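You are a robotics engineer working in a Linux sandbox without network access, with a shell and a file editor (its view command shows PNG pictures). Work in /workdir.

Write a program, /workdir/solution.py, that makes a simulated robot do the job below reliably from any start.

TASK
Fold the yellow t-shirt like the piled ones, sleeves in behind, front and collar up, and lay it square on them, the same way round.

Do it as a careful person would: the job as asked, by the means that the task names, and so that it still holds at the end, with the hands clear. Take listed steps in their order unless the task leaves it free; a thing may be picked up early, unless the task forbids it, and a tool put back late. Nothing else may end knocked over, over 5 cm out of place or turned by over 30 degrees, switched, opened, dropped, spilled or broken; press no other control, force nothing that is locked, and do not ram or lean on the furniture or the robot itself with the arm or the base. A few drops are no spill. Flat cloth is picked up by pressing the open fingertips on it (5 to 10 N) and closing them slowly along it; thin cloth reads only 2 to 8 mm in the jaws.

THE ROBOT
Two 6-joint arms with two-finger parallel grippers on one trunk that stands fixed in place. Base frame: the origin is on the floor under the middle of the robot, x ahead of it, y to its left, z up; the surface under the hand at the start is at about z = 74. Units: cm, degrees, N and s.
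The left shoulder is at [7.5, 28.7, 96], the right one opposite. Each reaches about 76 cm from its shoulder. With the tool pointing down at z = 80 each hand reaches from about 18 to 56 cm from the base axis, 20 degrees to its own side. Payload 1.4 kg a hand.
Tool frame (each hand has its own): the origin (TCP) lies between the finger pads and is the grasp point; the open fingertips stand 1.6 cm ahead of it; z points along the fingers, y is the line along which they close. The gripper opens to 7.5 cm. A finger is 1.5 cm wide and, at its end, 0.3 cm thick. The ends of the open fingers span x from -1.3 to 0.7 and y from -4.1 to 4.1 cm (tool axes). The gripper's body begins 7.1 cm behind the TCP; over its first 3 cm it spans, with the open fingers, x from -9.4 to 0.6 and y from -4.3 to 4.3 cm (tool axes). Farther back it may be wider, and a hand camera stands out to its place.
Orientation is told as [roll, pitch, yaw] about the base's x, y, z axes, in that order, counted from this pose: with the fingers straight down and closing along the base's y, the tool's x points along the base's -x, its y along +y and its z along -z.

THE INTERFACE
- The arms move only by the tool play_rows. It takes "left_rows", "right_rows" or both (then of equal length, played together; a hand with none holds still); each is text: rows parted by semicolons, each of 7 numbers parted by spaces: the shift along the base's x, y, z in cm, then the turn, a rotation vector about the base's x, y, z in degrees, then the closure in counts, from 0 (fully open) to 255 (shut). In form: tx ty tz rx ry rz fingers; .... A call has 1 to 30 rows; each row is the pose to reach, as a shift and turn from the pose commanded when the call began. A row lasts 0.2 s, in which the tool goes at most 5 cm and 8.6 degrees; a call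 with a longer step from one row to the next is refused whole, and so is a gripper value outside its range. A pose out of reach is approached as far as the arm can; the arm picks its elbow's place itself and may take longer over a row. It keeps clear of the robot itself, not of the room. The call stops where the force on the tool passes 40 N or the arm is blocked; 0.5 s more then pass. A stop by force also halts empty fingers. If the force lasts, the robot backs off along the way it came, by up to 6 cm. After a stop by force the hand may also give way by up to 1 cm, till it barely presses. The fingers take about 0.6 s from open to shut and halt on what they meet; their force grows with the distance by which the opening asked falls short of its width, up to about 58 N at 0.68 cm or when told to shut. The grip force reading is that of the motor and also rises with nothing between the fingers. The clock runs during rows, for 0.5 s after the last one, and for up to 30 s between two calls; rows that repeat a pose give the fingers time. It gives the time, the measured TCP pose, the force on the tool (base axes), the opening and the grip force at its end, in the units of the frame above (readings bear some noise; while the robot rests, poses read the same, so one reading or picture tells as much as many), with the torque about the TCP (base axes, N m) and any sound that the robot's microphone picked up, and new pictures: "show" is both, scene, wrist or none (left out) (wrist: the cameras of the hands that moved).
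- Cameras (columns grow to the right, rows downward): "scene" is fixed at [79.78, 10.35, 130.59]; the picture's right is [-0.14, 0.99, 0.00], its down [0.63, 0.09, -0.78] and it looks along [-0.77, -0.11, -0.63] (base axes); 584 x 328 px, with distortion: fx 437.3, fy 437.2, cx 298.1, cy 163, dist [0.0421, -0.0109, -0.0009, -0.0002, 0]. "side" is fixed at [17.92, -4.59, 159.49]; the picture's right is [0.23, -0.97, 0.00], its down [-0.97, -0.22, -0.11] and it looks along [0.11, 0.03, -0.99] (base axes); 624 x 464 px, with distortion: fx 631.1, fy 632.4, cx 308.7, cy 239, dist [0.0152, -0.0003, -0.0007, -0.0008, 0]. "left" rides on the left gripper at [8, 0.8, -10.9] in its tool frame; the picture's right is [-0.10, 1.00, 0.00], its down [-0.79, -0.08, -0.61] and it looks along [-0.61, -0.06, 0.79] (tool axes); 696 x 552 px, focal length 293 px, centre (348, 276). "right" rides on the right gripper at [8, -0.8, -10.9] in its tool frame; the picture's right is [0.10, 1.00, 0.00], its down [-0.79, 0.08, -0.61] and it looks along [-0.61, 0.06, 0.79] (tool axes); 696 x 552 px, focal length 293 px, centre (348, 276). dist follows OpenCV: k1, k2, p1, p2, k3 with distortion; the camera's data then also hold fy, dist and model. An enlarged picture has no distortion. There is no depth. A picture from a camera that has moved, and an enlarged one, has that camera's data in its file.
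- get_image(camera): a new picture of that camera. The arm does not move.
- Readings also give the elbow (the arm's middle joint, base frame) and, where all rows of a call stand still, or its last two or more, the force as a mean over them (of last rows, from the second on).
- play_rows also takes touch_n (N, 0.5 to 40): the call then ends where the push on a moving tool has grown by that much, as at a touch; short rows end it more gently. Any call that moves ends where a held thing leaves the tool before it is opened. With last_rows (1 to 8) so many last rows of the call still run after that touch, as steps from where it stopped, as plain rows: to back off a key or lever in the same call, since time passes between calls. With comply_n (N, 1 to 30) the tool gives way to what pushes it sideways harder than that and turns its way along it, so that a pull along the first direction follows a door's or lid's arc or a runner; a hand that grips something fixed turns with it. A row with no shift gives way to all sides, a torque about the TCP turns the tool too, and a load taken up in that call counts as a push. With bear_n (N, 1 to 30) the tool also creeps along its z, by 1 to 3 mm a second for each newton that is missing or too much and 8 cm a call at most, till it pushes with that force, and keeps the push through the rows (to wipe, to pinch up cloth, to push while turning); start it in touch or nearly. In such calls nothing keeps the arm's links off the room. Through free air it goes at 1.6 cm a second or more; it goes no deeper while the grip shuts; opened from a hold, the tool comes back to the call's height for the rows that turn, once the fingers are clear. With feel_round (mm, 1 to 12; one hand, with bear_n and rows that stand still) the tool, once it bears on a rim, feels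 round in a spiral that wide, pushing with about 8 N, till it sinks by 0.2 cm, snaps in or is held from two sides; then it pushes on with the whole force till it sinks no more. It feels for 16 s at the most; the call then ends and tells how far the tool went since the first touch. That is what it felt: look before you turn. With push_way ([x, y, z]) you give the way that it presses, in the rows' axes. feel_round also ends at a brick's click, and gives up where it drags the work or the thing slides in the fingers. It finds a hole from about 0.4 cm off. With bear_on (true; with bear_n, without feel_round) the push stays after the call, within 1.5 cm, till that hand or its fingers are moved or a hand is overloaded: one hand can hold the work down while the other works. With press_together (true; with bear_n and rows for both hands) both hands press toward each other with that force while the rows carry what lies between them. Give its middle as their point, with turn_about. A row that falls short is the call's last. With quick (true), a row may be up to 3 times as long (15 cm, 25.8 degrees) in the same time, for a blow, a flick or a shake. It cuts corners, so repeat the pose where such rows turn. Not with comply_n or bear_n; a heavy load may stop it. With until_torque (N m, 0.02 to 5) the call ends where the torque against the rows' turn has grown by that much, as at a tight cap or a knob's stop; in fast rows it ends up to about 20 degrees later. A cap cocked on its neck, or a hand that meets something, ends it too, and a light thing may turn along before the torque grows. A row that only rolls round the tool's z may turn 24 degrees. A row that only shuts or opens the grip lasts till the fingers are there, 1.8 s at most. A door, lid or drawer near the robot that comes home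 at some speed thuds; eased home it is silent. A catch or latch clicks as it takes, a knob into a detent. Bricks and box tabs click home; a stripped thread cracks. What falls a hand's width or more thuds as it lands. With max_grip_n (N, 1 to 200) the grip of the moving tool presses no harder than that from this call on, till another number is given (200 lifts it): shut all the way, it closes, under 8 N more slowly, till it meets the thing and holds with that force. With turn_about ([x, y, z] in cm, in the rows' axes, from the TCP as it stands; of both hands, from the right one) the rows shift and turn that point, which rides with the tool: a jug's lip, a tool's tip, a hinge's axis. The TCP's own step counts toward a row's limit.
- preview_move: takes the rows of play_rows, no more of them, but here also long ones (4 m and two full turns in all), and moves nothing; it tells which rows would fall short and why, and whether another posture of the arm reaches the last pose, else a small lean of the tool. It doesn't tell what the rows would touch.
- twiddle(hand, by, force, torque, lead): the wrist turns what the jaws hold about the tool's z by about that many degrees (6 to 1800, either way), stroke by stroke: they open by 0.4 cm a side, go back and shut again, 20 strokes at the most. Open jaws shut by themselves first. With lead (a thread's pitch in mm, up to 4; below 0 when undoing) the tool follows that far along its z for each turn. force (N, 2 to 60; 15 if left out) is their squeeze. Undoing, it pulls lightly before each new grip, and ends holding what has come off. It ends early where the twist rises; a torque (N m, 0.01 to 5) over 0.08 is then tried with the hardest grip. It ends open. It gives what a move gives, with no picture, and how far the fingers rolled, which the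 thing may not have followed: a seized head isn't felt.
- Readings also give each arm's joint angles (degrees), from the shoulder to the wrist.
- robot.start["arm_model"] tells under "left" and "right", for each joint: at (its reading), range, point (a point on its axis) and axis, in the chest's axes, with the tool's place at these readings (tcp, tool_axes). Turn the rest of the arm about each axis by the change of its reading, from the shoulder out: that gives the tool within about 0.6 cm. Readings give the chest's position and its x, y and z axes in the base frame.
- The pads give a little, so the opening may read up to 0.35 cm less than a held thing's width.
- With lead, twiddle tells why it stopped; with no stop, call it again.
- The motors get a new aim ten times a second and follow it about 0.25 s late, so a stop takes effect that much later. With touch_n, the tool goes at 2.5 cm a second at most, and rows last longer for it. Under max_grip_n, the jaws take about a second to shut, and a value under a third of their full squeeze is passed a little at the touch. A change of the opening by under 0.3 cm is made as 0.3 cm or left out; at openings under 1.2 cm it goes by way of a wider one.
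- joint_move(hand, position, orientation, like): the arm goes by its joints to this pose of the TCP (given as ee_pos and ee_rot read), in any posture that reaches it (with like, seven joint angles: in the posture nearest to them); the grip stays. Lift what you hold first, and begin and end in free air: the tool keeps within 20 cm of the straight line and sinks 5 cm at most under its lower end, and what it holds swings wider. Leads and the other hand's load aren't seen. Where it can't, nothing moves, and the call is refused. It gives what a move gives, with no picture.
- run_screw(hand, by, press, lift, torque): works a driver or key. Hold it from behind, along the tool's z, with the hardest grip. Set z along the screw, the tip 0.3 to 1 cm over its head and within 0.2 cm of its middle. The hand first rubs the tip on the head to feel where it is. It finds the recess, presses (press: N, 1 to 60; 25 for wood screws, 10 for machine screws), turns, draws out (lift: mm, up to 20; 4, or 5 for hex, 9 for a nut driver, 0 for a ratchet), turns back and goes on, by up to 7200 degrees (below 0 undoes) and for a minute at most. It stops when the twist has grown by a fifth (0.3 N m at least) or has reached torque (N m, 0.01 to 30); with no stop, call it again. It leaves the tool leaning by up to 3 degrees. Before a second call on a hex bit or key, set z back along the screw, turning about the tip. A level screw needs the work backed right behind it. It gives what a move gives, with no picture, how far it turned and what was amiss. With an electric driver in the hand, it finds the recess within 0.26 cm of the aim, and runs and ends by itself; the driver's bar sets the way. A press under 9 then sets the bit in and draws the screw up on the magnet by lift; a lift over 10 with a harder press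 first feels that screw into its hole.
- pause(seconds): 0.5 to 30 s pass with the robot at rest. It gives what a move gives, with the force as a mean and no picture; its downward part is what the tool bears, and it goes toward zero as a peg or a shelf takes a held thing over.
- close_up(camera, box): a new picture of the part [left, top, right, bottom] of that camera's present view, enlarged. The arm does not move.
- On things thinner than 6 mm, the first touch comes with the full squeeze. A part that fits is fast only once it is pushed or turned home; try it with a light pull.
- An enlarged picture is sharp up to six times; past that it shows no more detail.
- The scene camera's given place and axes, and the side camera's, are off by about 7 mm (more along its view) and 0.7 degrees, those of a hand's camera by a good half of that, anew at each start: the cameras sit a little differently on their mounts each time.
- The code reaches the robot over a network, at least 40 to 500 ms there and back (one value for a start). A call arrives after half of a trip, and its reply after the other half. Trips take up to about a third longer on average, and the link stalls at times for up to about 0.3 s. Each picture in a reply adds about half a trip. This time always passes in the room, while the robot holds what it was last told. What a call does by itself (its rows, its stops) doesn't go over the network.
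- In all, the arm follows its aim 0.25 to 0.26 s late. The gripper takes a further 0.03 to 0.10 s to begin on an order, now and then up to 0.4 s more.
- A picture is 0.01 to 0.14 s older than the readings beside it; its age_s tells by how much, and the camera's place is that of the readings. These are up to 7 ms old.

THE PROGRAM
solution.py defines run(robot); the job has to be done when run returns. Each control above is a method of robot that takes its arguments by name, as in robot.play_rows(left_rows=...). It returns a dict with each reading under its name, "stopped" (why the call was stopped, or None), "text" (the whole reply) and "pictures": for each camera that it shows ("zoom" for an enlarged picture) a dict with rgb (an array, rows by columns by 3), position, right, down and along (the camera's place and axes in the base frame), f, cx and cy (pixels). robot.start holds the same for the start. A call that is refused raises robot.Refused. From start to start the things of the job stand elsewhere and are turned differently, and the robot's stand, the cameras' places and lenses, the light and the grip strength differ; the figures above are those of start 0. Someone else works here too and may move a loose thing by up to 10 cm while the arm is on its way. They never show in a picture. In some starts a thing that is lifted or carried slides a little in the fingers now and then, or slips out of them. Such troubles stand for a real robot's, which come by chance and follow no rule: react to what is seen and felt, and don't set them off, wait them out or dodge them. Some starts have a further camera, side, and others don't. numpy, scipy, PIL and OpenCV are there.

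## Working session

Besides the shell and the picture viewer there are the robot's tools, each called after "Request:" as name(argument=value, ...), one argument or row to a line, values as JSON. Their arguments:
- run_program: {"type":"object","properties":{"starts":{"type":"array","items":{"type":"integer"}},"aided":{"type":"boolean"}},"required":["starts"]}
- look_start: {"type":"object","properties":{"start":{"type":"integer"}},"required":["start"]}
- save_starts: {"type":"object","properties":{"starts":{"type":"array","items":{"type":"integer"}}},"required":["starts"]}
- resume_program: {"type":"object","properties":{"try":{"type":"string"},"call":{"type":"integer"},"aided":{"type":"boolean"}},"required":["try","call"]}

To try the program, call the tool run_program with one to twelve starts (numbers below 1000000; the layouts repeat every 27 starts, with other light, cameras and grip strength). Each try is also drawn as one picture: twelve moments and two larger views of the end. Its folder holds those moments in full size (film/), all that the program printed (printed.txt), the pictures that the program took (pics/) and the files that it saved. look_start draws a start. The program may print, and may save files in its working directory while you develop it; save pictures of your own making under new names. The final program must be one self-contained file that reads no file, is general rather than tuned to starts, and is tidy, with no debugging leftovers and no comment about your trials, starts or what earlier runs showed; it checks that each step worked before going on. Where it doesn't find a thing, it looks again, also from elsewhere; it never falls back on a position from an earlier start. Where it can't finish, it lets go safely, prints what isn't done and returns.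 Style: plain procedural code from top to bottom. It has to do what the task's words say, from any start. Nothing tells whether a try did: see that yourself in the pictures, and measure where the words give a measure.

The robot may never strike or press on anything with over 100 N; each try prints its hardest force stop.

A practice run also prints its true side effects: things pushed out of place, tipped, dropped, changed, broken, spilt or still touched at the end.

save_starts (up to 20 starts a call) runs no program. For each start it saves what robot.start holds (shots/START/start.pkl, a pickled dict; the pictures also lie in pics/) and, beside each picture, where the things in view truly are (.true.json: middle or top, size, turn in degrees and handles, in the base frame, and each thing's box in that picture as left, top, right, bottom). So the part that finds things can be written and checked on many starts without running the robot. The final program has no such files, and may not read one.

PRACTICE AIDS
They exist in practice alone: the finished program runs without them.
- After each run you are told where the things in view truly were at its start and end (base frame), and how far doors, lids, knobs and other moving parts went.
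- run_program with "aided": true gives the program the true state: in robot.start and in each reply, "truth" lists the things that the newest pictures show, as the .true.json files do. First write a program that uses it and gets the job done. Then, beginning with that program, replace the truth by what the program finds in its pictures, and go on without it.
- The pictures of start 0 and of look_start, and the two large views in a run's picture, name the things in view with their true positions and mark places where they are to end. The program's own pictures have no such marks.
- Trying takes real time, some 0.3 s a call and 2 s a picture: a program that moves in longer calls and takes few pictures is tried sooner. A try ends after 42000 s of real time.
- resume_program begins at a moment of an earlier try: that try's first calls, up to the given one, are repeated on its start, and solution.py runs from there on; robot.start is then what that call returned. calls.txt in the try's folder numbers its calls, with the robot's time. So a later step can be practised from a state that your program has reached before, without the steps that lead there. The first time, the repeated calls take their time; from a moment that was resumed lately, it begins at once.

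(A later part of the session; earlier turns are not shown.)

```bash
        for poses in (side_by_side(28, y, 12, 99.5), side_by_side(x - 4, y, 14, 88.5, -40)):
            travel(poses)
            views += look()
        views += shirt_views(frame)
        frame = calibrate(views, fit_outline(SHIRT, *points_of(views, "shirt", CLOTH), range(0, 360, 45))[0])
        if frame is not None:
            return frame, views
    raise Trouble("the yellow t-shirt wasn't found lying flat, so it is not folded")


def folded_outline(edges):
    """The shirt's outline with what lies beyond its two long edges (side -> distance) folded under."""
    outline = state["outline"]
    points = np.vstack([np.linspace(a, b, 20, endpoint=False) for a, b in zip(outline, np.roll(outline, -1, 0))])
    points = points[(points[:, 1] <= edges[1]) & (points[:, 1] >= -edges[-1])]
    return cv2.approxPolyDP(points.astype(np.float32), 0.15, True)[:, 0].astype(float)


def fit_shirt(views, frame, edges):
    """The shirt's frame, its long edges near the expected ones, and how far it differs from such a shape."""
    inner, edge = points_of(views, "shirt", CLOTH + 0.3)
    seen = dict(edges)
    for _ in range(2):
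        frame, miss = fit_outline(folded_outline(seen), inner, edge, [frame[2]])
        along, across = to_local(frame, edge).T
        for side, line in edges.items():
            beside = side * across[(along > 4) & (along < 33) & (side * across > 0)]
            if line < UNFOLDED and len(beside):
                seen[side] = np.clip(np.median(beside), line - 2.5, line + 2.5)
    return frame, seen, miss


def locate(frame, *shapes):
    """Looks at the shirt and fits each of the expected pairs of long edges to it."""
    views = shirt_views(frame)
    for lookout in LOOKOUTS:
        if shows(views, "shirt"):
            return [fit_shirt(views, frame, edges) for edges in shapes]
        travel(side_by_side(*lookout, 12, 99.5))
        views = look()
    raise Trouble("the yellow t-shirt was lost from view and is not on the pile")


def still_there(frame, edges, hand):
    """Whether the part of the shirt under a hand lies where it was last seen."""
    view, = look([hand])
    outlines = [on_plane(view, view["shirt"][1], CLOTH + height) for height in (0, 0.6, 1.2)]
    near = np.linalg.norm(outlines[0] - view["picture"]["position"], axis=1) < 32
    if near.sum() < 50:
        return False
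    misses = [abs(outside_by(to_local(frame, points[near]), folded_outline(edges))) for points in outlines]
    return np.percentile(np.min(misses, 0), 90) < 1.8


def pile_views(pile):
    """Two views from the right hand over the pile, with the pile clear of the fingers."""
    views = []
    for yaw in (-65, 15):
        angles = np.array([yaw, 0, 0])
        for _ in range(2):
            tip = to_base(pile, 0, 0, PILE_TOP) + tool_axes(*angles) @ [1.5, 0, -22]
            tip, angles = postures({"right": (tip, angles)}, {"right": [0.05, 0.1, 0.1]})[0]["right"]
        travel({"right": (tip, tool_axes(*angles), OPEN)})
        views += look(["right"])
    return views


def fit_pile(views, headings=range(0, 360, 45)):
    return fit_outline(PILE, *points_of(views, "pile", PILE_RIM), headings)


def find_pile(views):
    """The pile's frame, heading toward the collars, from close views; the given ones tell where to look."""
    for lookout in LOOKOUTS:
        for _ in range(2):
            if shows(views, "pile"):
                views = pile_views(fit_pile(views)[0])
            if shows(views, "pile"):
                pile, miss = fit_pile(views)
                if miss < 0.9:
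                    return pile
        travel(side_by_side(*lookout, 12, 99.5))
        views = look()
    raise Trouble("the pile wasn't found, so the t-shirt is not on it")


# ---------------------------------------------------------------- handling cloth

def press(hand, gaps, force, **options):
    """Takes the fingers through some openings while they bear on the cloth."""
    tip, axes, _ = aimed_pose(hand)
    along = unit(axes[:, 0] * [1, 1, 0]) * state["sway"] * (len(set(gaps)) > 1)
    if not send({hand: [(tip + (-1) ** row * along, axes, gap) for row, gap in enumerate(gaps)]},
                bear_n=force, push_way=[0, 0, -1], **options):
        return False
    position, read = state["aim"][hand]
    state["aim"][hand] = np.r_[position[:2], read_pose(state["reply"], hand)[0][2] - 0.5], read
    return True


def pinch(hand, pose, wanted):
    """Presses the open fingertips on the cloth and shuts them along it, again if they hold too little."""
    tip, axes, gap = pose
    for force, enough in ((7.5, wanted), (8.7, 0.6 * wanted), (10, 0.6 * wanted)):
        must(move({hand: [(tip + 0.4 * Z, axes, gap)]}, 2.5), "a hand didn't get down to the t-shirt")
        for _ in range(3):
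            height = reached_tip(hand)[2]
            press(hand, [gap] * 4, force)
            if state["reply"][hand + "_force"][2] > 7 or height - reached_tip(hand)[2] < 0.15:
                break
        if not press(hand, np.r_[np.linspace(gap, 0, 6)[1:], 0, 0] if state["sway"] else [0], force, max_grip_n=40):
            press(hand, [0], force)
        if thickness(hand) >= enough:
            return
        move({hand: [shifted(aimed_pose(hand), 0.1 * Z, gap)]}, 0.1)
        move({hand: [(tip + 2 * Z, axes, gap)]})
    raise Trouble("the t-shirt couldn't be pinched, so it is not folded and not on the pile")


def plan_grips(tips, angles, order, lean):
    """Postures for two pinches in order: the first hand's alone, then both, with the first one leant aside."""
    first, second = order
    wishes = {hand: (tips[hand], angles[hand] + [0, lean * (hand == first), 0]) for hand in HANDS}
    pair, strain = postures(wishes, {first: [0.15, 0.03, 0.04], second: [0.15, FIRM, 0.04]})
    alone, more = postures({first: (tips[first], pair[first][1] * [1, 0, 1])}, {first: [0.15, FIRM, 0.1]})
    return {"order": order, "pinch": {**pair, **alone}, "aside": pair[first][1], "strain": np.hypot(strain, more)}


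def hover(grips, gap):
    first, second = grips["order"]
    poses = posed(grips["pinch"], gap)
    must(travel({first: shifted(poses[first], 7 * Z), second: shifted(poses[second], [2, 20 * SIDE[second], 13])}),
         "the hands didn't get over the t-shirt")


def approach(frame, edges, plan, gap):
    """Brings the hands over the grips that a plan gives, anew if the shirt isn't where it was."""
    grips = plan(frame, edges)
    hover(grips, gap)
    if not still_there(frame, edges, grips["order"][0]):
        (frame, edges, _), = locate(frame, edges)
        grips = plan(frame, edges)
        hover(grips, gap)
    return frame, edges, grips


def grasp(grips, gap, wanted):
    first, second = grips["order"]
    poses = posed(grips["pinch"], gap)
    pinch(first, poses[first], wanted)
    aside = poses[first][0] + 0.8 * Z, tool_axes(*grips["aside"]), 0
    must(move({first: [aside, aside],
               second: [shifted(poses[second], shift) for shift in ([1, 10 * SIDE[second], 8], [0, SIDE[second], 4])]}),
         "the second hand didn't get over the t-shirt")
    pinch(second, poses[second], wanted)


def follow(route, speed):
    """Moves the hands that hold the shirt through pairs of poses; tells whether they arrived and still hold it."""
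    hands = list(route[0])
    return move({hand: [poses[hand] for poses in route] for hand in hands}, speed) and min(map(thickness, hands)) > 0.08


def release(hands=HANDS):
    """Opens the fingers and draws them up off the cloth."""
    poses = {hand: aimed_pose(hand) for hand in hands}
    move({hand: [shifted(pose, 0.3 * Z, 2.5), shifted(pose, 1.5 * (Z - pose[1][:, 2]), 3.5)]
          for hand, pose in poses.items()}, 0.8)
    move({hand: [shifted(pose, [1, 4 * SIDE[hand], 11], 4)] for hand, pose in poses.items()})


def lay_back(grips):
    """Puts the shirt down where it was taken up."""
    move({hand: [shifted(pose, 1.5 * Z)] for hand, pose in posed(grips["pinch"], 0).items()}, 2)
    release()


# ---------------------------------------------------------------- the side folds

def side_grips(frame, side):
    """Grips at both ends of a side's fold line; the hand of that side pinches first."""
    angles = {hand: np.array([frame[2], 0, 0]) for hand in HANDS}
    options = [{hand: to_base(frame, along, side * FOLD_LINE[side], CLOTH) for hand, along in zip(hands, SIDE_GRIPS)}
               for hands in (HANDS, HANDS[::-1])]
    return min((plan_grips(tips, angles, HANDS[::side], -15 * side) for tips in options),
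               key=lambda grips: grips["strain"])


def side_route(grips, outward, side, drag):
    """The way that lifts a side until its sleeve hangs, and lays the body down over it."""
    height = FOLD_HEIGHT[side]
    inner, end = -0.9 * height, drag - SIDE_GAP / 2
    route = []
    for out, up, roll in ((-1.5, 4, 12), (inner, height, 8), ((inner + end - 5) / 2, height / 2 + 2.1, 15),
                          (end - 5, 4.2, 25), (end, 0.7, 25)):
        wishes = {hand: (tip + out * outward + up * Z, angles - [0, side * roll, 0])
                  for hand, (tip, angles) in grips["pinch"].items()}
        route.append(posed(postures(wishes, {hand: [0.15, 0.04, 0.1] for hand in HANDS})[0], 0))
    return route


def fold_side(frame, edges, side):
    """Folds one side with its sleeve under the body; gives the shirt's new frame and long edges."""
    for _ in range(3):
        frame, edges, grips = approach(frame, edges, lambda place, _: side_grips(place, side), SIDE_GAP)
        outward = rotation(frame[2] * Z) @ (side * Y)
        drag = np.clip(4 - side * to_base(frame, 20, 0)[1], 6, 13)
        route = side_route(grips, outward, side, drag)
        grasp(grips, SIDE_GAP, 0.2)
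        if follow(route[:2], 3) and follow(route[2:], 2):
            release()
            frame = frame + np.r_[drag * outward[:2], 0]
        else:
            lay_back(grips)
        folded, unfolded = locate(frame, {**edges, side: FOLD_LINE[side]}, edges)
        if folded[2] < 2.2:
            return folded[:2]
        frame = min(folded, unfolded, key=lambda fit: fit[2])[0]
    raise Trouble("a sleeve wouldn't fold in, so the t-shirt is not folded and not on the pile")


# ---------------------------------------------------------------- the half fold, onto the pile

def half_grips(frame, edges):
    """Grips side by side across the middle of the strip."""
    middle = (edges[1] - edges[-1]) / 2
    tips = {hand: to_base(frame, HALF_LINE, middle + SIDE[hand] * HALF_GRIP, CLOTH + 0.6) for hand in HANDS}
    angles = {"left": np.array([frame[2] - 90, 0, -35]), "right": np.array([frame[2] - 90, 0, 20])}
    return plan_grips(tips, angles, HANDS, 0)


def bearing(tips):
    """Heading and slope of the line from the left to the right fingertips."""
    x, y, z = unit(tips["right"] - tips["left"])
    return np.degrees([np.arctan2(y, x), np.arcsin(z)])


def holding(grips, tips, roll=0.0, tuck=TUCK, hands=HANDS):
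    """Poses of the hands that hold the fold at these places, turned inward to keep its edges from spreading."""
    yaw, slope = bearing(tips) - bearing({hand: tip for hand, (tip, _) in grips["pinch"].items()})
    wishes = {hand: (tips[hand], grips["pinch"][hand][1] + [yaw, roll, -SIDE[hand] * tuck - slope]) for hand in hands}
    return posed(postures(wishes, {hand: [0.08, 0.1, 0.06] for hand in hands}, slack=0.8)[0], 0)


def laying_tips(pile, slant, rest):
    """Places of the grips while some length still hangs under the left one, from a bend slanted toward the left."""
    along, across, _ = rotation(slant * Z) @ X
    rests = {"left": rest, "right": rest + 2 * HALF_GRIP * across * (rest > 0)}
    return {hand: to_base(pile, LAID_GRIP + rests[hand] * along, SIDE[hand] * HALF_GRIP + rests[hand] * across,
                          PILE_TOP + 2.2 + 0.9 * rests[hand]) for hand in HANDS}


def full_hang(slant):
    """The length under the left grip when the shirt hangs just clear of the pile."""
    return (rotation(slant * Z) @ X) @ [HANG, 4, 0] + 1


def left_reach(pile, slant, rest):
    return np.linalg.norm((laying_tips(pile, slant, rest)["left"] - SHOULDER["left"])[:2])


def laying_route(grips, pile):
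    """The way down onto the pile for both hands, and its remainder for the right one where the left can't reach."""
    def awkwardness(slant):
        reaches = np.array([left_reach(pile, slant, rest) for rest in (full_hang(slant), 9, 5)])
        return (slant / 25) ** 2 + (np.maximum(reaches - min(72 + 0.2 * slant, 75.5), 0) ** 2).sum()

    slant = min(range(0, 50, 5), key=awkwardness)
    together, alone = [], []
    for rest, roll in ((full_hang(slant), 0), (12.5, 4), (9, 8), (5, 14), (2.5, 20), (0, 20)):
        tips = laying_tips(pile, slant, rest)
        if rest > 10 or (not alone and left_reach(pile, slant, rest) < np.interp(rest, [0, 5], [73.5, 77])):
            together.append(holding(grips, tips, roll))
        else:
            alone.append(holding(grips, tips, roll, hands=["right"]))
    return together, alone


def lift_middle(frame, edges):
    """Takes up the strip by its middle so that it hangs in half; gives the grips."""
    for _ in range(3):
        frame, edges, grips = approach(frame, edges, half_grips, HALF_GAP)
        route = [holding(grips, {hand: np.r_[tip[:2], z] for hand, (tip, _) in grips["pinch"].items()}, tuck=tuck)
                 for z, tuck in ((CLOTH + 5, 0.3 * TUCK), (PILE_TOP + HANG + 1.5, TUCK))]
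        grasp(grips, HALF_GAP, 0.42)
        if follow(route, 2.5):
            return grips
        lay_back(grips)
        (frame, edges, miss), = locate(frame, edges)
        must(miss < 2.5, "the t-shirt slipped from the fingers and is not on the pile")
    raise Trouble("the t-shirt kept slipping from the fingers and is not on the pile")


def carry(grips, goal):
    """Takes the hanging shirt from where it is to a pair of poses."""
    start = {hand: aimed_pose(hand)[0] for hand in HANDS}
    route = [holding(grips, {hand: start[hand] + share * (goal[hand][0] - start[hand]) for hand in HANDS})
             for share in (0.33, 0.67)]
    must(follow(route + [goal], 2.5), "the t-shirt didn't get to the pile")


def stack(grips, pile):
    """Carries the hanging shirt over the pile, checks the pile's place and lays the shirt on it; gives that place."""
    together, alone = laying_route(grips, pile)
    carry(grips, together[0])
    views = look(["right"])
    if shows(views, "pile"):
        seen, miss = fit_pile(views, [pile[2]])
        if miss < 0.9 and np.linalg.norm((seen - pile) / [1, 1, 4]) > 2:
            pile = seen
            together, alone = laying_route(grips, pile)
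            carry(grips, together[0])
    must(follow(together[1:], 2), "the t-shirt wasn't laid down on the pile")
    if alone:
        release(["left"])
        follow(alone, 2)
    release(["right"] if alone else HANDS)
    return pile


def inspect(pile):
    """Measures the folded shirt against the pile and says so if it doesn't lie square on it."""
    travel({"left": (np.array([34, 8, 97.0]), tool_axes(-60), OPEN)})
    views = pile_views(pile)
    must(shows(views, "shirt"), "the t-shirt is not on the pile")
    outline = to_local(pile, points_of(views, "shirt", PILE_TOP + 1)[1])
    low, high = np.percentile(outline, [1, 99], axis=0)
    off = abs(np.r_[low - PILE.min(0), high - PILE.max(0)]).max()
    print(f"The folded t-shirt measures {high[0] - low[0]:.1f} by {high[1] - low[1]:.1f} cm; "
          f"its edges are up to {off:.1f} cm off the pile's.")
    must(off <= 2.5, "the t-shirt doesn't lie square on the pile")


def let_go():
    """Lowers whatever is still held, opens the hands and lifts them clear."""
    poses = {hand: aimed_pose(hand) for hand in HANDS}
    drop = max(min(pose[0][2] for pose in poses.values()) - PILE_TOP - 3, 0)
    if min(state["gap"].values()) == 0:
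        move({hand: [shifted(pose, -drop * Z)] for hand, pose in poses.items()}, 2)
    low = [hand for hand in HANDS if state["gap"][hand] == 0 or aimed_pose(hand)[0][2] < PILE_TOP + 6]
    if low:
        release(low)


def run(robot):
    state.update(robot=robot, reply=robot.start, errors={hand: np.zeros(18) for hand in HANDS},
                 aim={hand: read_pose(robot.start, hand) for hand in HANDS}, gap={hand: OPEN for hand in HANDS})
    try:
        frame, views = survey()
        edges = {-1: UNFOLDED, 1: UNFOLDED}
        for side in (-1, 1):
            frame, edges = fold_side(frame, edges, side)
        pile = find_pile([view for view in views if view["hand"] == "right"])
        grips = lift_middle(frame, edges)
        inspect(stack(grips, pile))
    except (Trouble, robot.Refused) as trouble:
        print(f"Not done: {trouble}.")
        try:
            let_go()
        except robot.Refused:
            print("The hands couldn't be lifted clear.")
E
sed -i 's/^import core$/import final as core/; s/^from core import state, HANDS/from final import state, HANDS/' dev.py
cat > wrap.py <<'E'
"""Logging hooks around final.py for practice runs."""
import final as F, numpy as np
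from dev import *
N={'n':0}
def hook(name,before=None,after=None):
    f=getattr(F,name)
    def g(*a,**k):
        if before: before(*a,**k)
        r=f(*a,**k)
        if after: after(r,*a,**k)
        return r
    setattr(F,name,g)
def step(*a): N['n']+=1; N['f']=0
def fol(*a): N['f']+=1; tag(f"way{N['n']}_{N['f']}")
def show(p): return ' '.join(f"{h[0]} {v[0]} {F.Rotation.from_matrix(v[1]@F.DOWN).as_euler('ZXY',degrees=True).round()}" for h,v in p.items())
hook('survey',lambda:(N.update(n=0),tag('survey')),lambda r:say('frame',r[0]))
hook('fold_side',step); hook('lift_middle',step)
hook('hover',lambda *a:tag(f"hover{N['n']}")); hook('grasp',lambda *a:tag(f"pinch{N['n']}"))
hook('pinch',None,lambda r,h,*a:say('held',h,F.thickness(h),F.state['reply'][h+'_grasp_force']))
hook('follow',fol,lambda r,*a:r or say('FOLLOW FAILED'))
hook('release',lambda *a:tag(f"open{N['n']}")); hook('lay_back',lambda *a:say('LAY BACK'))
hook('locate',lambda *a:tag(f"after{N['n']}"),lambda r,*a:say('located',r[0][0],[-round(float(r[0][1][-1]),2),round(float(r[0][1][1]),2)],round(r[0][2],2),*[f'other {x[2]:.1f}' for x in r[1:]]))
hook('still_there',None,lambda r,*a:r or say('MOVED?'))
hook('find_pile',lambda *a:tag('pile'))
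hook('fit_pile',None,lambda r,*a:say('pilefit',r[0],round(r[1],2)))
hook('carry',None,lambda *a:tag('over3'))
hook('laying_route',None,lambda r,*a:[say('lay',show(p)) for p in r[0]+r[1]])
hook('inspect',lambda *a:tag('after3'))
E
cat > solution.py <<'E'
import sys; sys.path.insert(0,'/workdir')
from wrap import *
def main(robot):
    k=claim('i'); say('variant',k); print(k,end=' ')
    F.state['sway']=.1*(k%2)
    F.run(robot)
    if D['tag']!='after3': return
    B=truth('blue'); pile=np.r_[B['centre'][:2],B['yaw']+90]
    tag('pat'); A=F.tool_axes(pile[2]-90,0,35)
    for v in (5.5,-1):
        p=F.to_base(pile,-5.5,v,F.PILE_TOP+1)
        F.move({'right':[(p+6*F.Z,A,2.5)]}); F.move({'right':[(p,A,2.5)]},2); F.move({'right':[(p+6*F.Z,A,2.5)]})
    tag('patted'); F.pile_views(pile)
def run(robot): guarded(main,robot)
E
python3 - <<'E'
s=open('/workdir/fake.py').read()
s=s[:s.index("if __name__")]
s=s.replace("import core,vis\nfrom core import *","import core,vis\nfrom core import *\nimport final")
s=s.replace("((s.frame,mirrored(SHIRT_HALF),CLOTH,(180,140,30)),(s.pile,mirrored(FOLDED_HALF),77.3,(70,120,150)))","((s.frame,s.shape,CLOTH,(180,140,30)),(s.pile,final.PILE,77.3,(70,120,150)))")
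s=s.replace("s.worst=99;","s.worst=99; s.shape=final.SHIRT;")
s+='''if __name__=='__main__':
    os.makedirs('/tmp/fk',exist_ok=True); os.chdir('/tmp/fk')
    import solution,dev
    solution.claim=lambda _:n
    def cal(v,f): final.state['outline']=final.SHIRT; return R.frame
    final.calibrate=cal; real=final.locate
    def loc(frame,*shapes):
        R.frame=frame; R.shape=final.folded_outline(shapes[0]); real(frame,*shapes); return [(frame,e,0.) for e in shapes]
    final.locate=loc; final.still_there=lambda *a:True
    for n in map(int,sys.argv[1:]):
        R=Fake(n)
        open('trace.txt','w'); solution.run(R); print(n,'room',round(R.worst),'time',round(R.r['time']),{k:float(v) for k,v in R.bad.items()}); os.rename('trace.txt',f'trace{n}.txt')
'''
open('/workdir/fake.py','w').write(s)
E
./fk.sh 15 21 25 26 14 11 7 8 3 12 6 10; grep '^lay\|pilefit' /tmp/fk/trace15.txt /tmp/fk/trace21.txt /tmp/fk/trace8.txt -h
```

```text
15 The folded t-shirt measures 27.0 by 18.0 cm; its edges are up to 39.6 cm off the pile's.
Not done: the t-shirt doesn't lie square on the pile.
15 room 2 time 128 {}
25 The folded t-shirt measures 26.4 by 15.7 cm; its edges are up to 40.6 cm off the pile's.
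Not done: the t-shirt doesn't lie square on the pile.
25 room 2 time 129 {}
14 The folded t-shirt measures 28.2 by 32.3 cm; its edges are up to 42.5 cm off the pile's.
Not done: the t-shirt doesn't lie square on the pile.
14 room 2 time 120 {}
7 The folded t-shirt measures 35.0 by 16.0 cm; its edges are up to 39.9 cm off the pile's.
Not done: the t-shirt doesn't lie square on the pile.
7 room 2 time 129 {}
3 The folded t-shirt measures 31.7 by 20.0 cm; its edges are up to 35.8 cm off the pile's.
Not done: the t-shirt doesn't lie square on the pile.
3 room 2 time 126 {'open3:arm': 2.6, 'way3_4:arm': 3.1}
6 The folded t-shirt measures 29.2 by 14.8 cm; its edges are up to 38.3 cm off the pile's.
Not done: the t-shirt doesn't lie square on the pile.
6 room 2 time 116 {}
21 The folded t-shirt measures 23.9 by 31.1 cm; its edges are up to 42.7 cm off the pile's.
Not done: the t-shirt doesn't lie square on the pile.
21 room 2 time 128 {}
26 The folded t-shirt measures 29.0 by 15.8 cm; its edges are up to 43.5 cm off the pile's.
Not done: the t-shirt doesn't lie square on the pile.
26 room 2 time 121 {}
11 The folded t-shirt measures 34.0 by 20.6 cm; its edges are up to 45.0 cm off the pile's.
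Not done: the t-shirt doesn't lie square on the pile.
11 room 2 time 126 {}
8 The folded t-shirt measures 30.6 by 24.0 cm; its edges are up to 34.0 cm off the pile's.
Not done: the t-shirt doesn't lie square on the pile.
8 room 2 time 119 {'open3:arm': 2.5, 'way3_4:arm': 2.3}
12 The folded t-shirt measures 31.8 by 22.2 cm; its edges are up to 34.3 cm off the pile's.
Not done: the t-shirt doesn't lie square on the pile.
12 room 1 time 120 {}
10 The folded t-shirt measures 35.3 by 14.4 cm; its edges are up to 40.6 cm off the pile's.
Not done: the t-shirt doesn't lie square on the pile.
10 room 2 time 121 {}
pilefit [ 40.1  -42.6  -27.98] 0.13
pilefit [ 42.11 -49.29  22.13] 0.11
pilefit [ 42.11 -49.32  21.88] 0.09
pilefit [ 40.11 -42.6  -27.87] 0.09
lay l [ 40.09 -32.85  94.85] [ -24.    0. -108.] r [ 45.94 -35.35 100.57] [-21.   2. -12.]
lay l [ 38.61 -36.23  91.45] [ -29.    4. -100.] r [ 44.46 -38.73  97.18] [-22.   5.  -5.]
lay l [ 37.19 -39.19  88.3 ] [-41.   6. -95.] r [ 43.04 -41.68  94.03] [-22.   8.  -0.]
lay r [ 41.53 -45.7   90.43] [-22.  13.   3.]
lay r [ 40.55 -47.99  88.18] [-23.  19.   4.]
lay r [ 37.05 -56.06  80.2 ] [-75.  23.  26.]
pilefit [ 42.14 -49.33  22.  ] 0.1
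lay l [ 51.28 -30.42  94.85] [ -73.   -0. -112.] r [ 53.16 -36.5  100.57] [-77.  16.  -3.]
lay l [ 47.75 -31.55  91.45] [ -73.    4. -112.] r [ 49.62 -37.63  97.18] [-76.  11.   5.]
lay l [ 44.44 -32.6   88.3 ] [ -73.    9. -100.] r [ 46.32 -38.68  94.03] [-74.   9.  13.]
lay l [ 40.63 -33.78  84.7 ] [-73.  15. -85.] r [ 42.51 -39.86  90.43] [-73.  14.  15.]
lay l [ 38.24 -34.52  82.45] [-73.  22. -76.] r [ 40.12 -40.6   88.18] [-73.  20.  15.]
lay l [ 35.8  -35.17  80.2 ] [-113.   23.  -66.] r [ 31.59 -43.13  80.2 ] [-118.   20.   57.]
pilefit [ 40.1  -42.62 -27.92] 0.11
pilefit [ 38.24 -43.87  33.77] 0.11
pilefit [ 38.21 -43.89  33.88] 0.1
lay l [ 42.08 -29.77  97.33] [-42.   0. -85.] r [ 48.63 -35.49  99.43] [-35.  12.  -8.]
lay l [ 37.83 -34.69  91.45] [-41.   4. -79.] r [ 44.38 -40.41  93.55] [-35.   9.   3.]
lay l [ 35.57 -37.3   88.3 ] [-44.   7. -83.] r [ 42.12 -43.02  90.4 ] [-35.  11.   8.]
lay l [ 32.91 -40.19  84.7 ] [-48.  13. -83.] r [ 39.46 -45.9   86.8 ] [-35.  14.  14.]
lay r [ 37.84 -47.92  84.55] [-36.  19.  16.]
lay r [ 34.67 -51.52  80.2 ] [-52.  20.  24.]
pilefit [ 38.01 -42.99  27.95] 0.1
pilefit [ 38.26 -43.93  33.72] 0.06
pilefit [ 38.03 -43.01  28.02] 0.11
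```

```bash
cd /workdir && cat solution.py && cat wrap.py && cat dev.py && ls
```

```text
import sys; sys.path.insert(0,'/workdir')
from wrap import *
def main(robot):
    k=claim('i'); say('variant',k); print(k,end=' ')
    F.state['sway']=.1*(k%2)
    F.run(robot)
    if D['tag']!='after3': return
    B=truth('blue'); pile=np.r_[B['centre'][:2],B['yaw']+90]
    tag('pat'); A=F.tool_axes(pile[2]-90,0,35)
    for v in (5.5,-1):
        p=F.to_base(pile,-5.5,v,F.PILE_TOP+1)
        F.move({'right':[(p+6*F.Z,A,2.5)]}); F.move({'right':[(p,A,2.5)]},2); F.move({'right':[(p+6*F.Z,A,2.5)]})
    tag('patted'); F.pile_views(pile)
def run(robot): guarded(main,robot)
"""Logging hooks around final.py for practice runs."""
import final as F, numpy as np
from dev import *
N={'n':0}
def hook(name,before=None,after=None):
    f=getattr(F,name)
    def g(*a,**k):
        if before: before(*a,**k)
        r=f(*a,**k)
        if after: after(r,*a,**k)
        return r
    setattr(F,name,g)
def step(*a): N['n']+=1; N['f']=0
def fol(*a): N['f']+=1; tag(f"way{N['n']}_{N['f']}")
def show(p): return ' '.join(f"{h[0]} {v[0]} {F.Rotation.from_matrix(v[1]@F.DOWN).as_euler('ZXY',degrees=True).round()}" for h,v in p.items())
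hook('survey',lambda:(N.update(n=0),tag('survey')),lambda r:say('frame',r[0]))
hook('fold_side',step); hook('lift_middle',step)
hook('hover',lambda *a:tag(f"hover{N['n']}")); hook('grasp',lambda *a:tag(f"pinch{N['n']}"))
hook('pinch',None,lambda r,h,*a:say('held',h,F.thickness(h),F.state['reply'][h+'_grasp_force']))
hook('follow',fol,lambda r,*a:r or say('FOLLOW FAILED'))
hook('release',lambda *a:tag(f"open{N['n']}")); hook('lay_back',lambda *a:say('LAY BACK'))
hook('locate',lambda *a:tag(f"after{N['n']}"),lambda r,*a:say('located',r[0][0],[-round(float(r[0][1][-1]),2),round(float(r[0][1][1]),2)],round(r[0][2],2),*[f'other {x[2]:.1f}' for x in r[1:]]))
hook('still_there',None,lambda r,*a:r or say('MOVED?'))
hook('find_pile',lambda *a:tag('pile'))
hook('fit_pile',None,lambda r,*a:say('pilefit',r[0],round(r[1],2)))
hook('carry',None,lambda *a:tag('over3'))
hook('laying_route',None,lambda r,*a:[say('lay',show(p)) for p in r[0]+r[1]])
hook('inspect',lambda *a:tag('after3'))
import os, pickle, time, copy, glob, traceback
import numpy as np, cv2
import final as core
from final import state, HANDS
np.set_printoptions(precision=2,suppress=True,linewidth=170)
D={'tag':'','log':[],'n':0}
def tag(t): D['tag']=t
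def say(*a):
    open('trace.txt','a').write(' '.join(str(x) for x in a)+'\n')
def claim(name):
    os.makedirs('/tmp/claim',exist_ok=True)
    for i in range(100):
        try: os.mkdir(f'/tmp/claim/{name}_{i}'); return i
        except FileExistsError: pass
def slim(r):
    r=dict(r)
    if r.get('pictures'):
        r['pictures']={k:{**v,'rgb':cv2.imencode('.jpg',v['rgb'],[1,96,cv2.IMWRITE_JPEG_SAMPLING_FACTOR,cv2.IMWRITE_JPEG_SAMPLING_FACTOR_444])[1]} for k,v in r['pictures'].items()}
    return r
def fat(r):
    r=dict(r)
    if r.get('pictures'): r['pictures']={k:{**v,'rgb':cv2.imdecode(v['rgb'],1)} for k,v in r['pictures'].items()}
    return r
class Logged:
    def __init__(s,robot):
        s.r=robot; s.start=robot.start; s.Refused=robot.Refused; D['t0']=time.time(); D['last']=robot.start
        D['log'].append(('start',slim(robot.start)))
    def __getattr__(s,name):
        def call(**k):
            r=getattr(s.r,name)(**k); D['n']+=1
            if 'left_ee_pos' in r:
                D['last']=r
                t=f"#{D['n']} [{D['tag']}] {name} n={max([len(v.split(';')) for a,v in k.items() if a.endswith('t_rows')]+[0])} t={r['time']} real={time.time()-D['t0']:.0f}"+(f" STOP={r['stopped'][:150]}" if r['stopped'] else '')
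                for h in HANDS:
                    if h+'_rows' in k or name!='play_rows':
                        tip=core.tip_pose(h,*core.read_pose(r,h))[0]
                        t+=f"\n    {h[0]} tip={tip} rot={r[h+'_ee_rot']} F={r.get(h+'_mean force',r[h+'_force'])} gap={r[h+'_finger_gap']} g={r[h+'_grasp_force']}"
                t+=''.join('\n    ! '+l[:260] for l in r.get('text','').split('\n') if any(w in l for w in ('reach','sound','left the','heard','slid','slip')))
                say(t)
            D['log'].append((D['tag'],slim({**D['last'],**r,'pictures':r.get('pictures',{})})))
            return r
        return call
def truth(name,r=None):
    for r in ([r] if r else [x for _,x in D['log'][::-1]]):
        for x in r.get('truth') or []:
            if name in x['name']: return x
def snap(t,cams=('scene',)):
    old=D['tag']; tag(t)
    for c in cams:
        if c in state['robot'].start['pictures']: state['robot'].get_image(camera=c)
    tag(old)
def dump():
    pickle.dump(D['log'],open('log.pkl','wb'))
    pickle.dump({k:v for k,v in state.items() if k not in('robot','reply')},open('state.pkl','wb'))
def load(run):
    return [(t,fat(r)) for t,r in pickle.load(open(f'/workdir/runs/{run}/log.pkl','rb'))]
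def guarded(fn,robot):
    try: fn(Logged(robot))
    except Exception: say(traceback.format_exc()); print(D['tag'],traceback.format_exc().strip().split('\n')[-1][:100])
    dump()
__pycache__
cal1.py
cal2.pkl
cal2.py
chk.py
chk2.py
clos.py
col.py
coll.py
coll2.py
core.py
dev.py
ev.py
exp_full.py
fake.py
fake2.py
final.py
fk.sh
flaps.py
gaps.py
kin.py
layouts.pkl
lib.py
m_right.png
m_scene.png
m_side.png
mont.py
ortho.py
perr.py
perr2.py
pics
pile.py
rate.py
reach.py
reach2.py
reach3.py
res.py
res2.py
res3.py
res4.py
res5.py
res6.py
runs
sheet.py
shots
solution.py
start0
steps.py
t3.py
t4.py
t5.py
tab.py
tcal.py
tips.py
tips2.py
tmpl.py
tp.py
v.png
v2.png
vis.py
wrap.py
```

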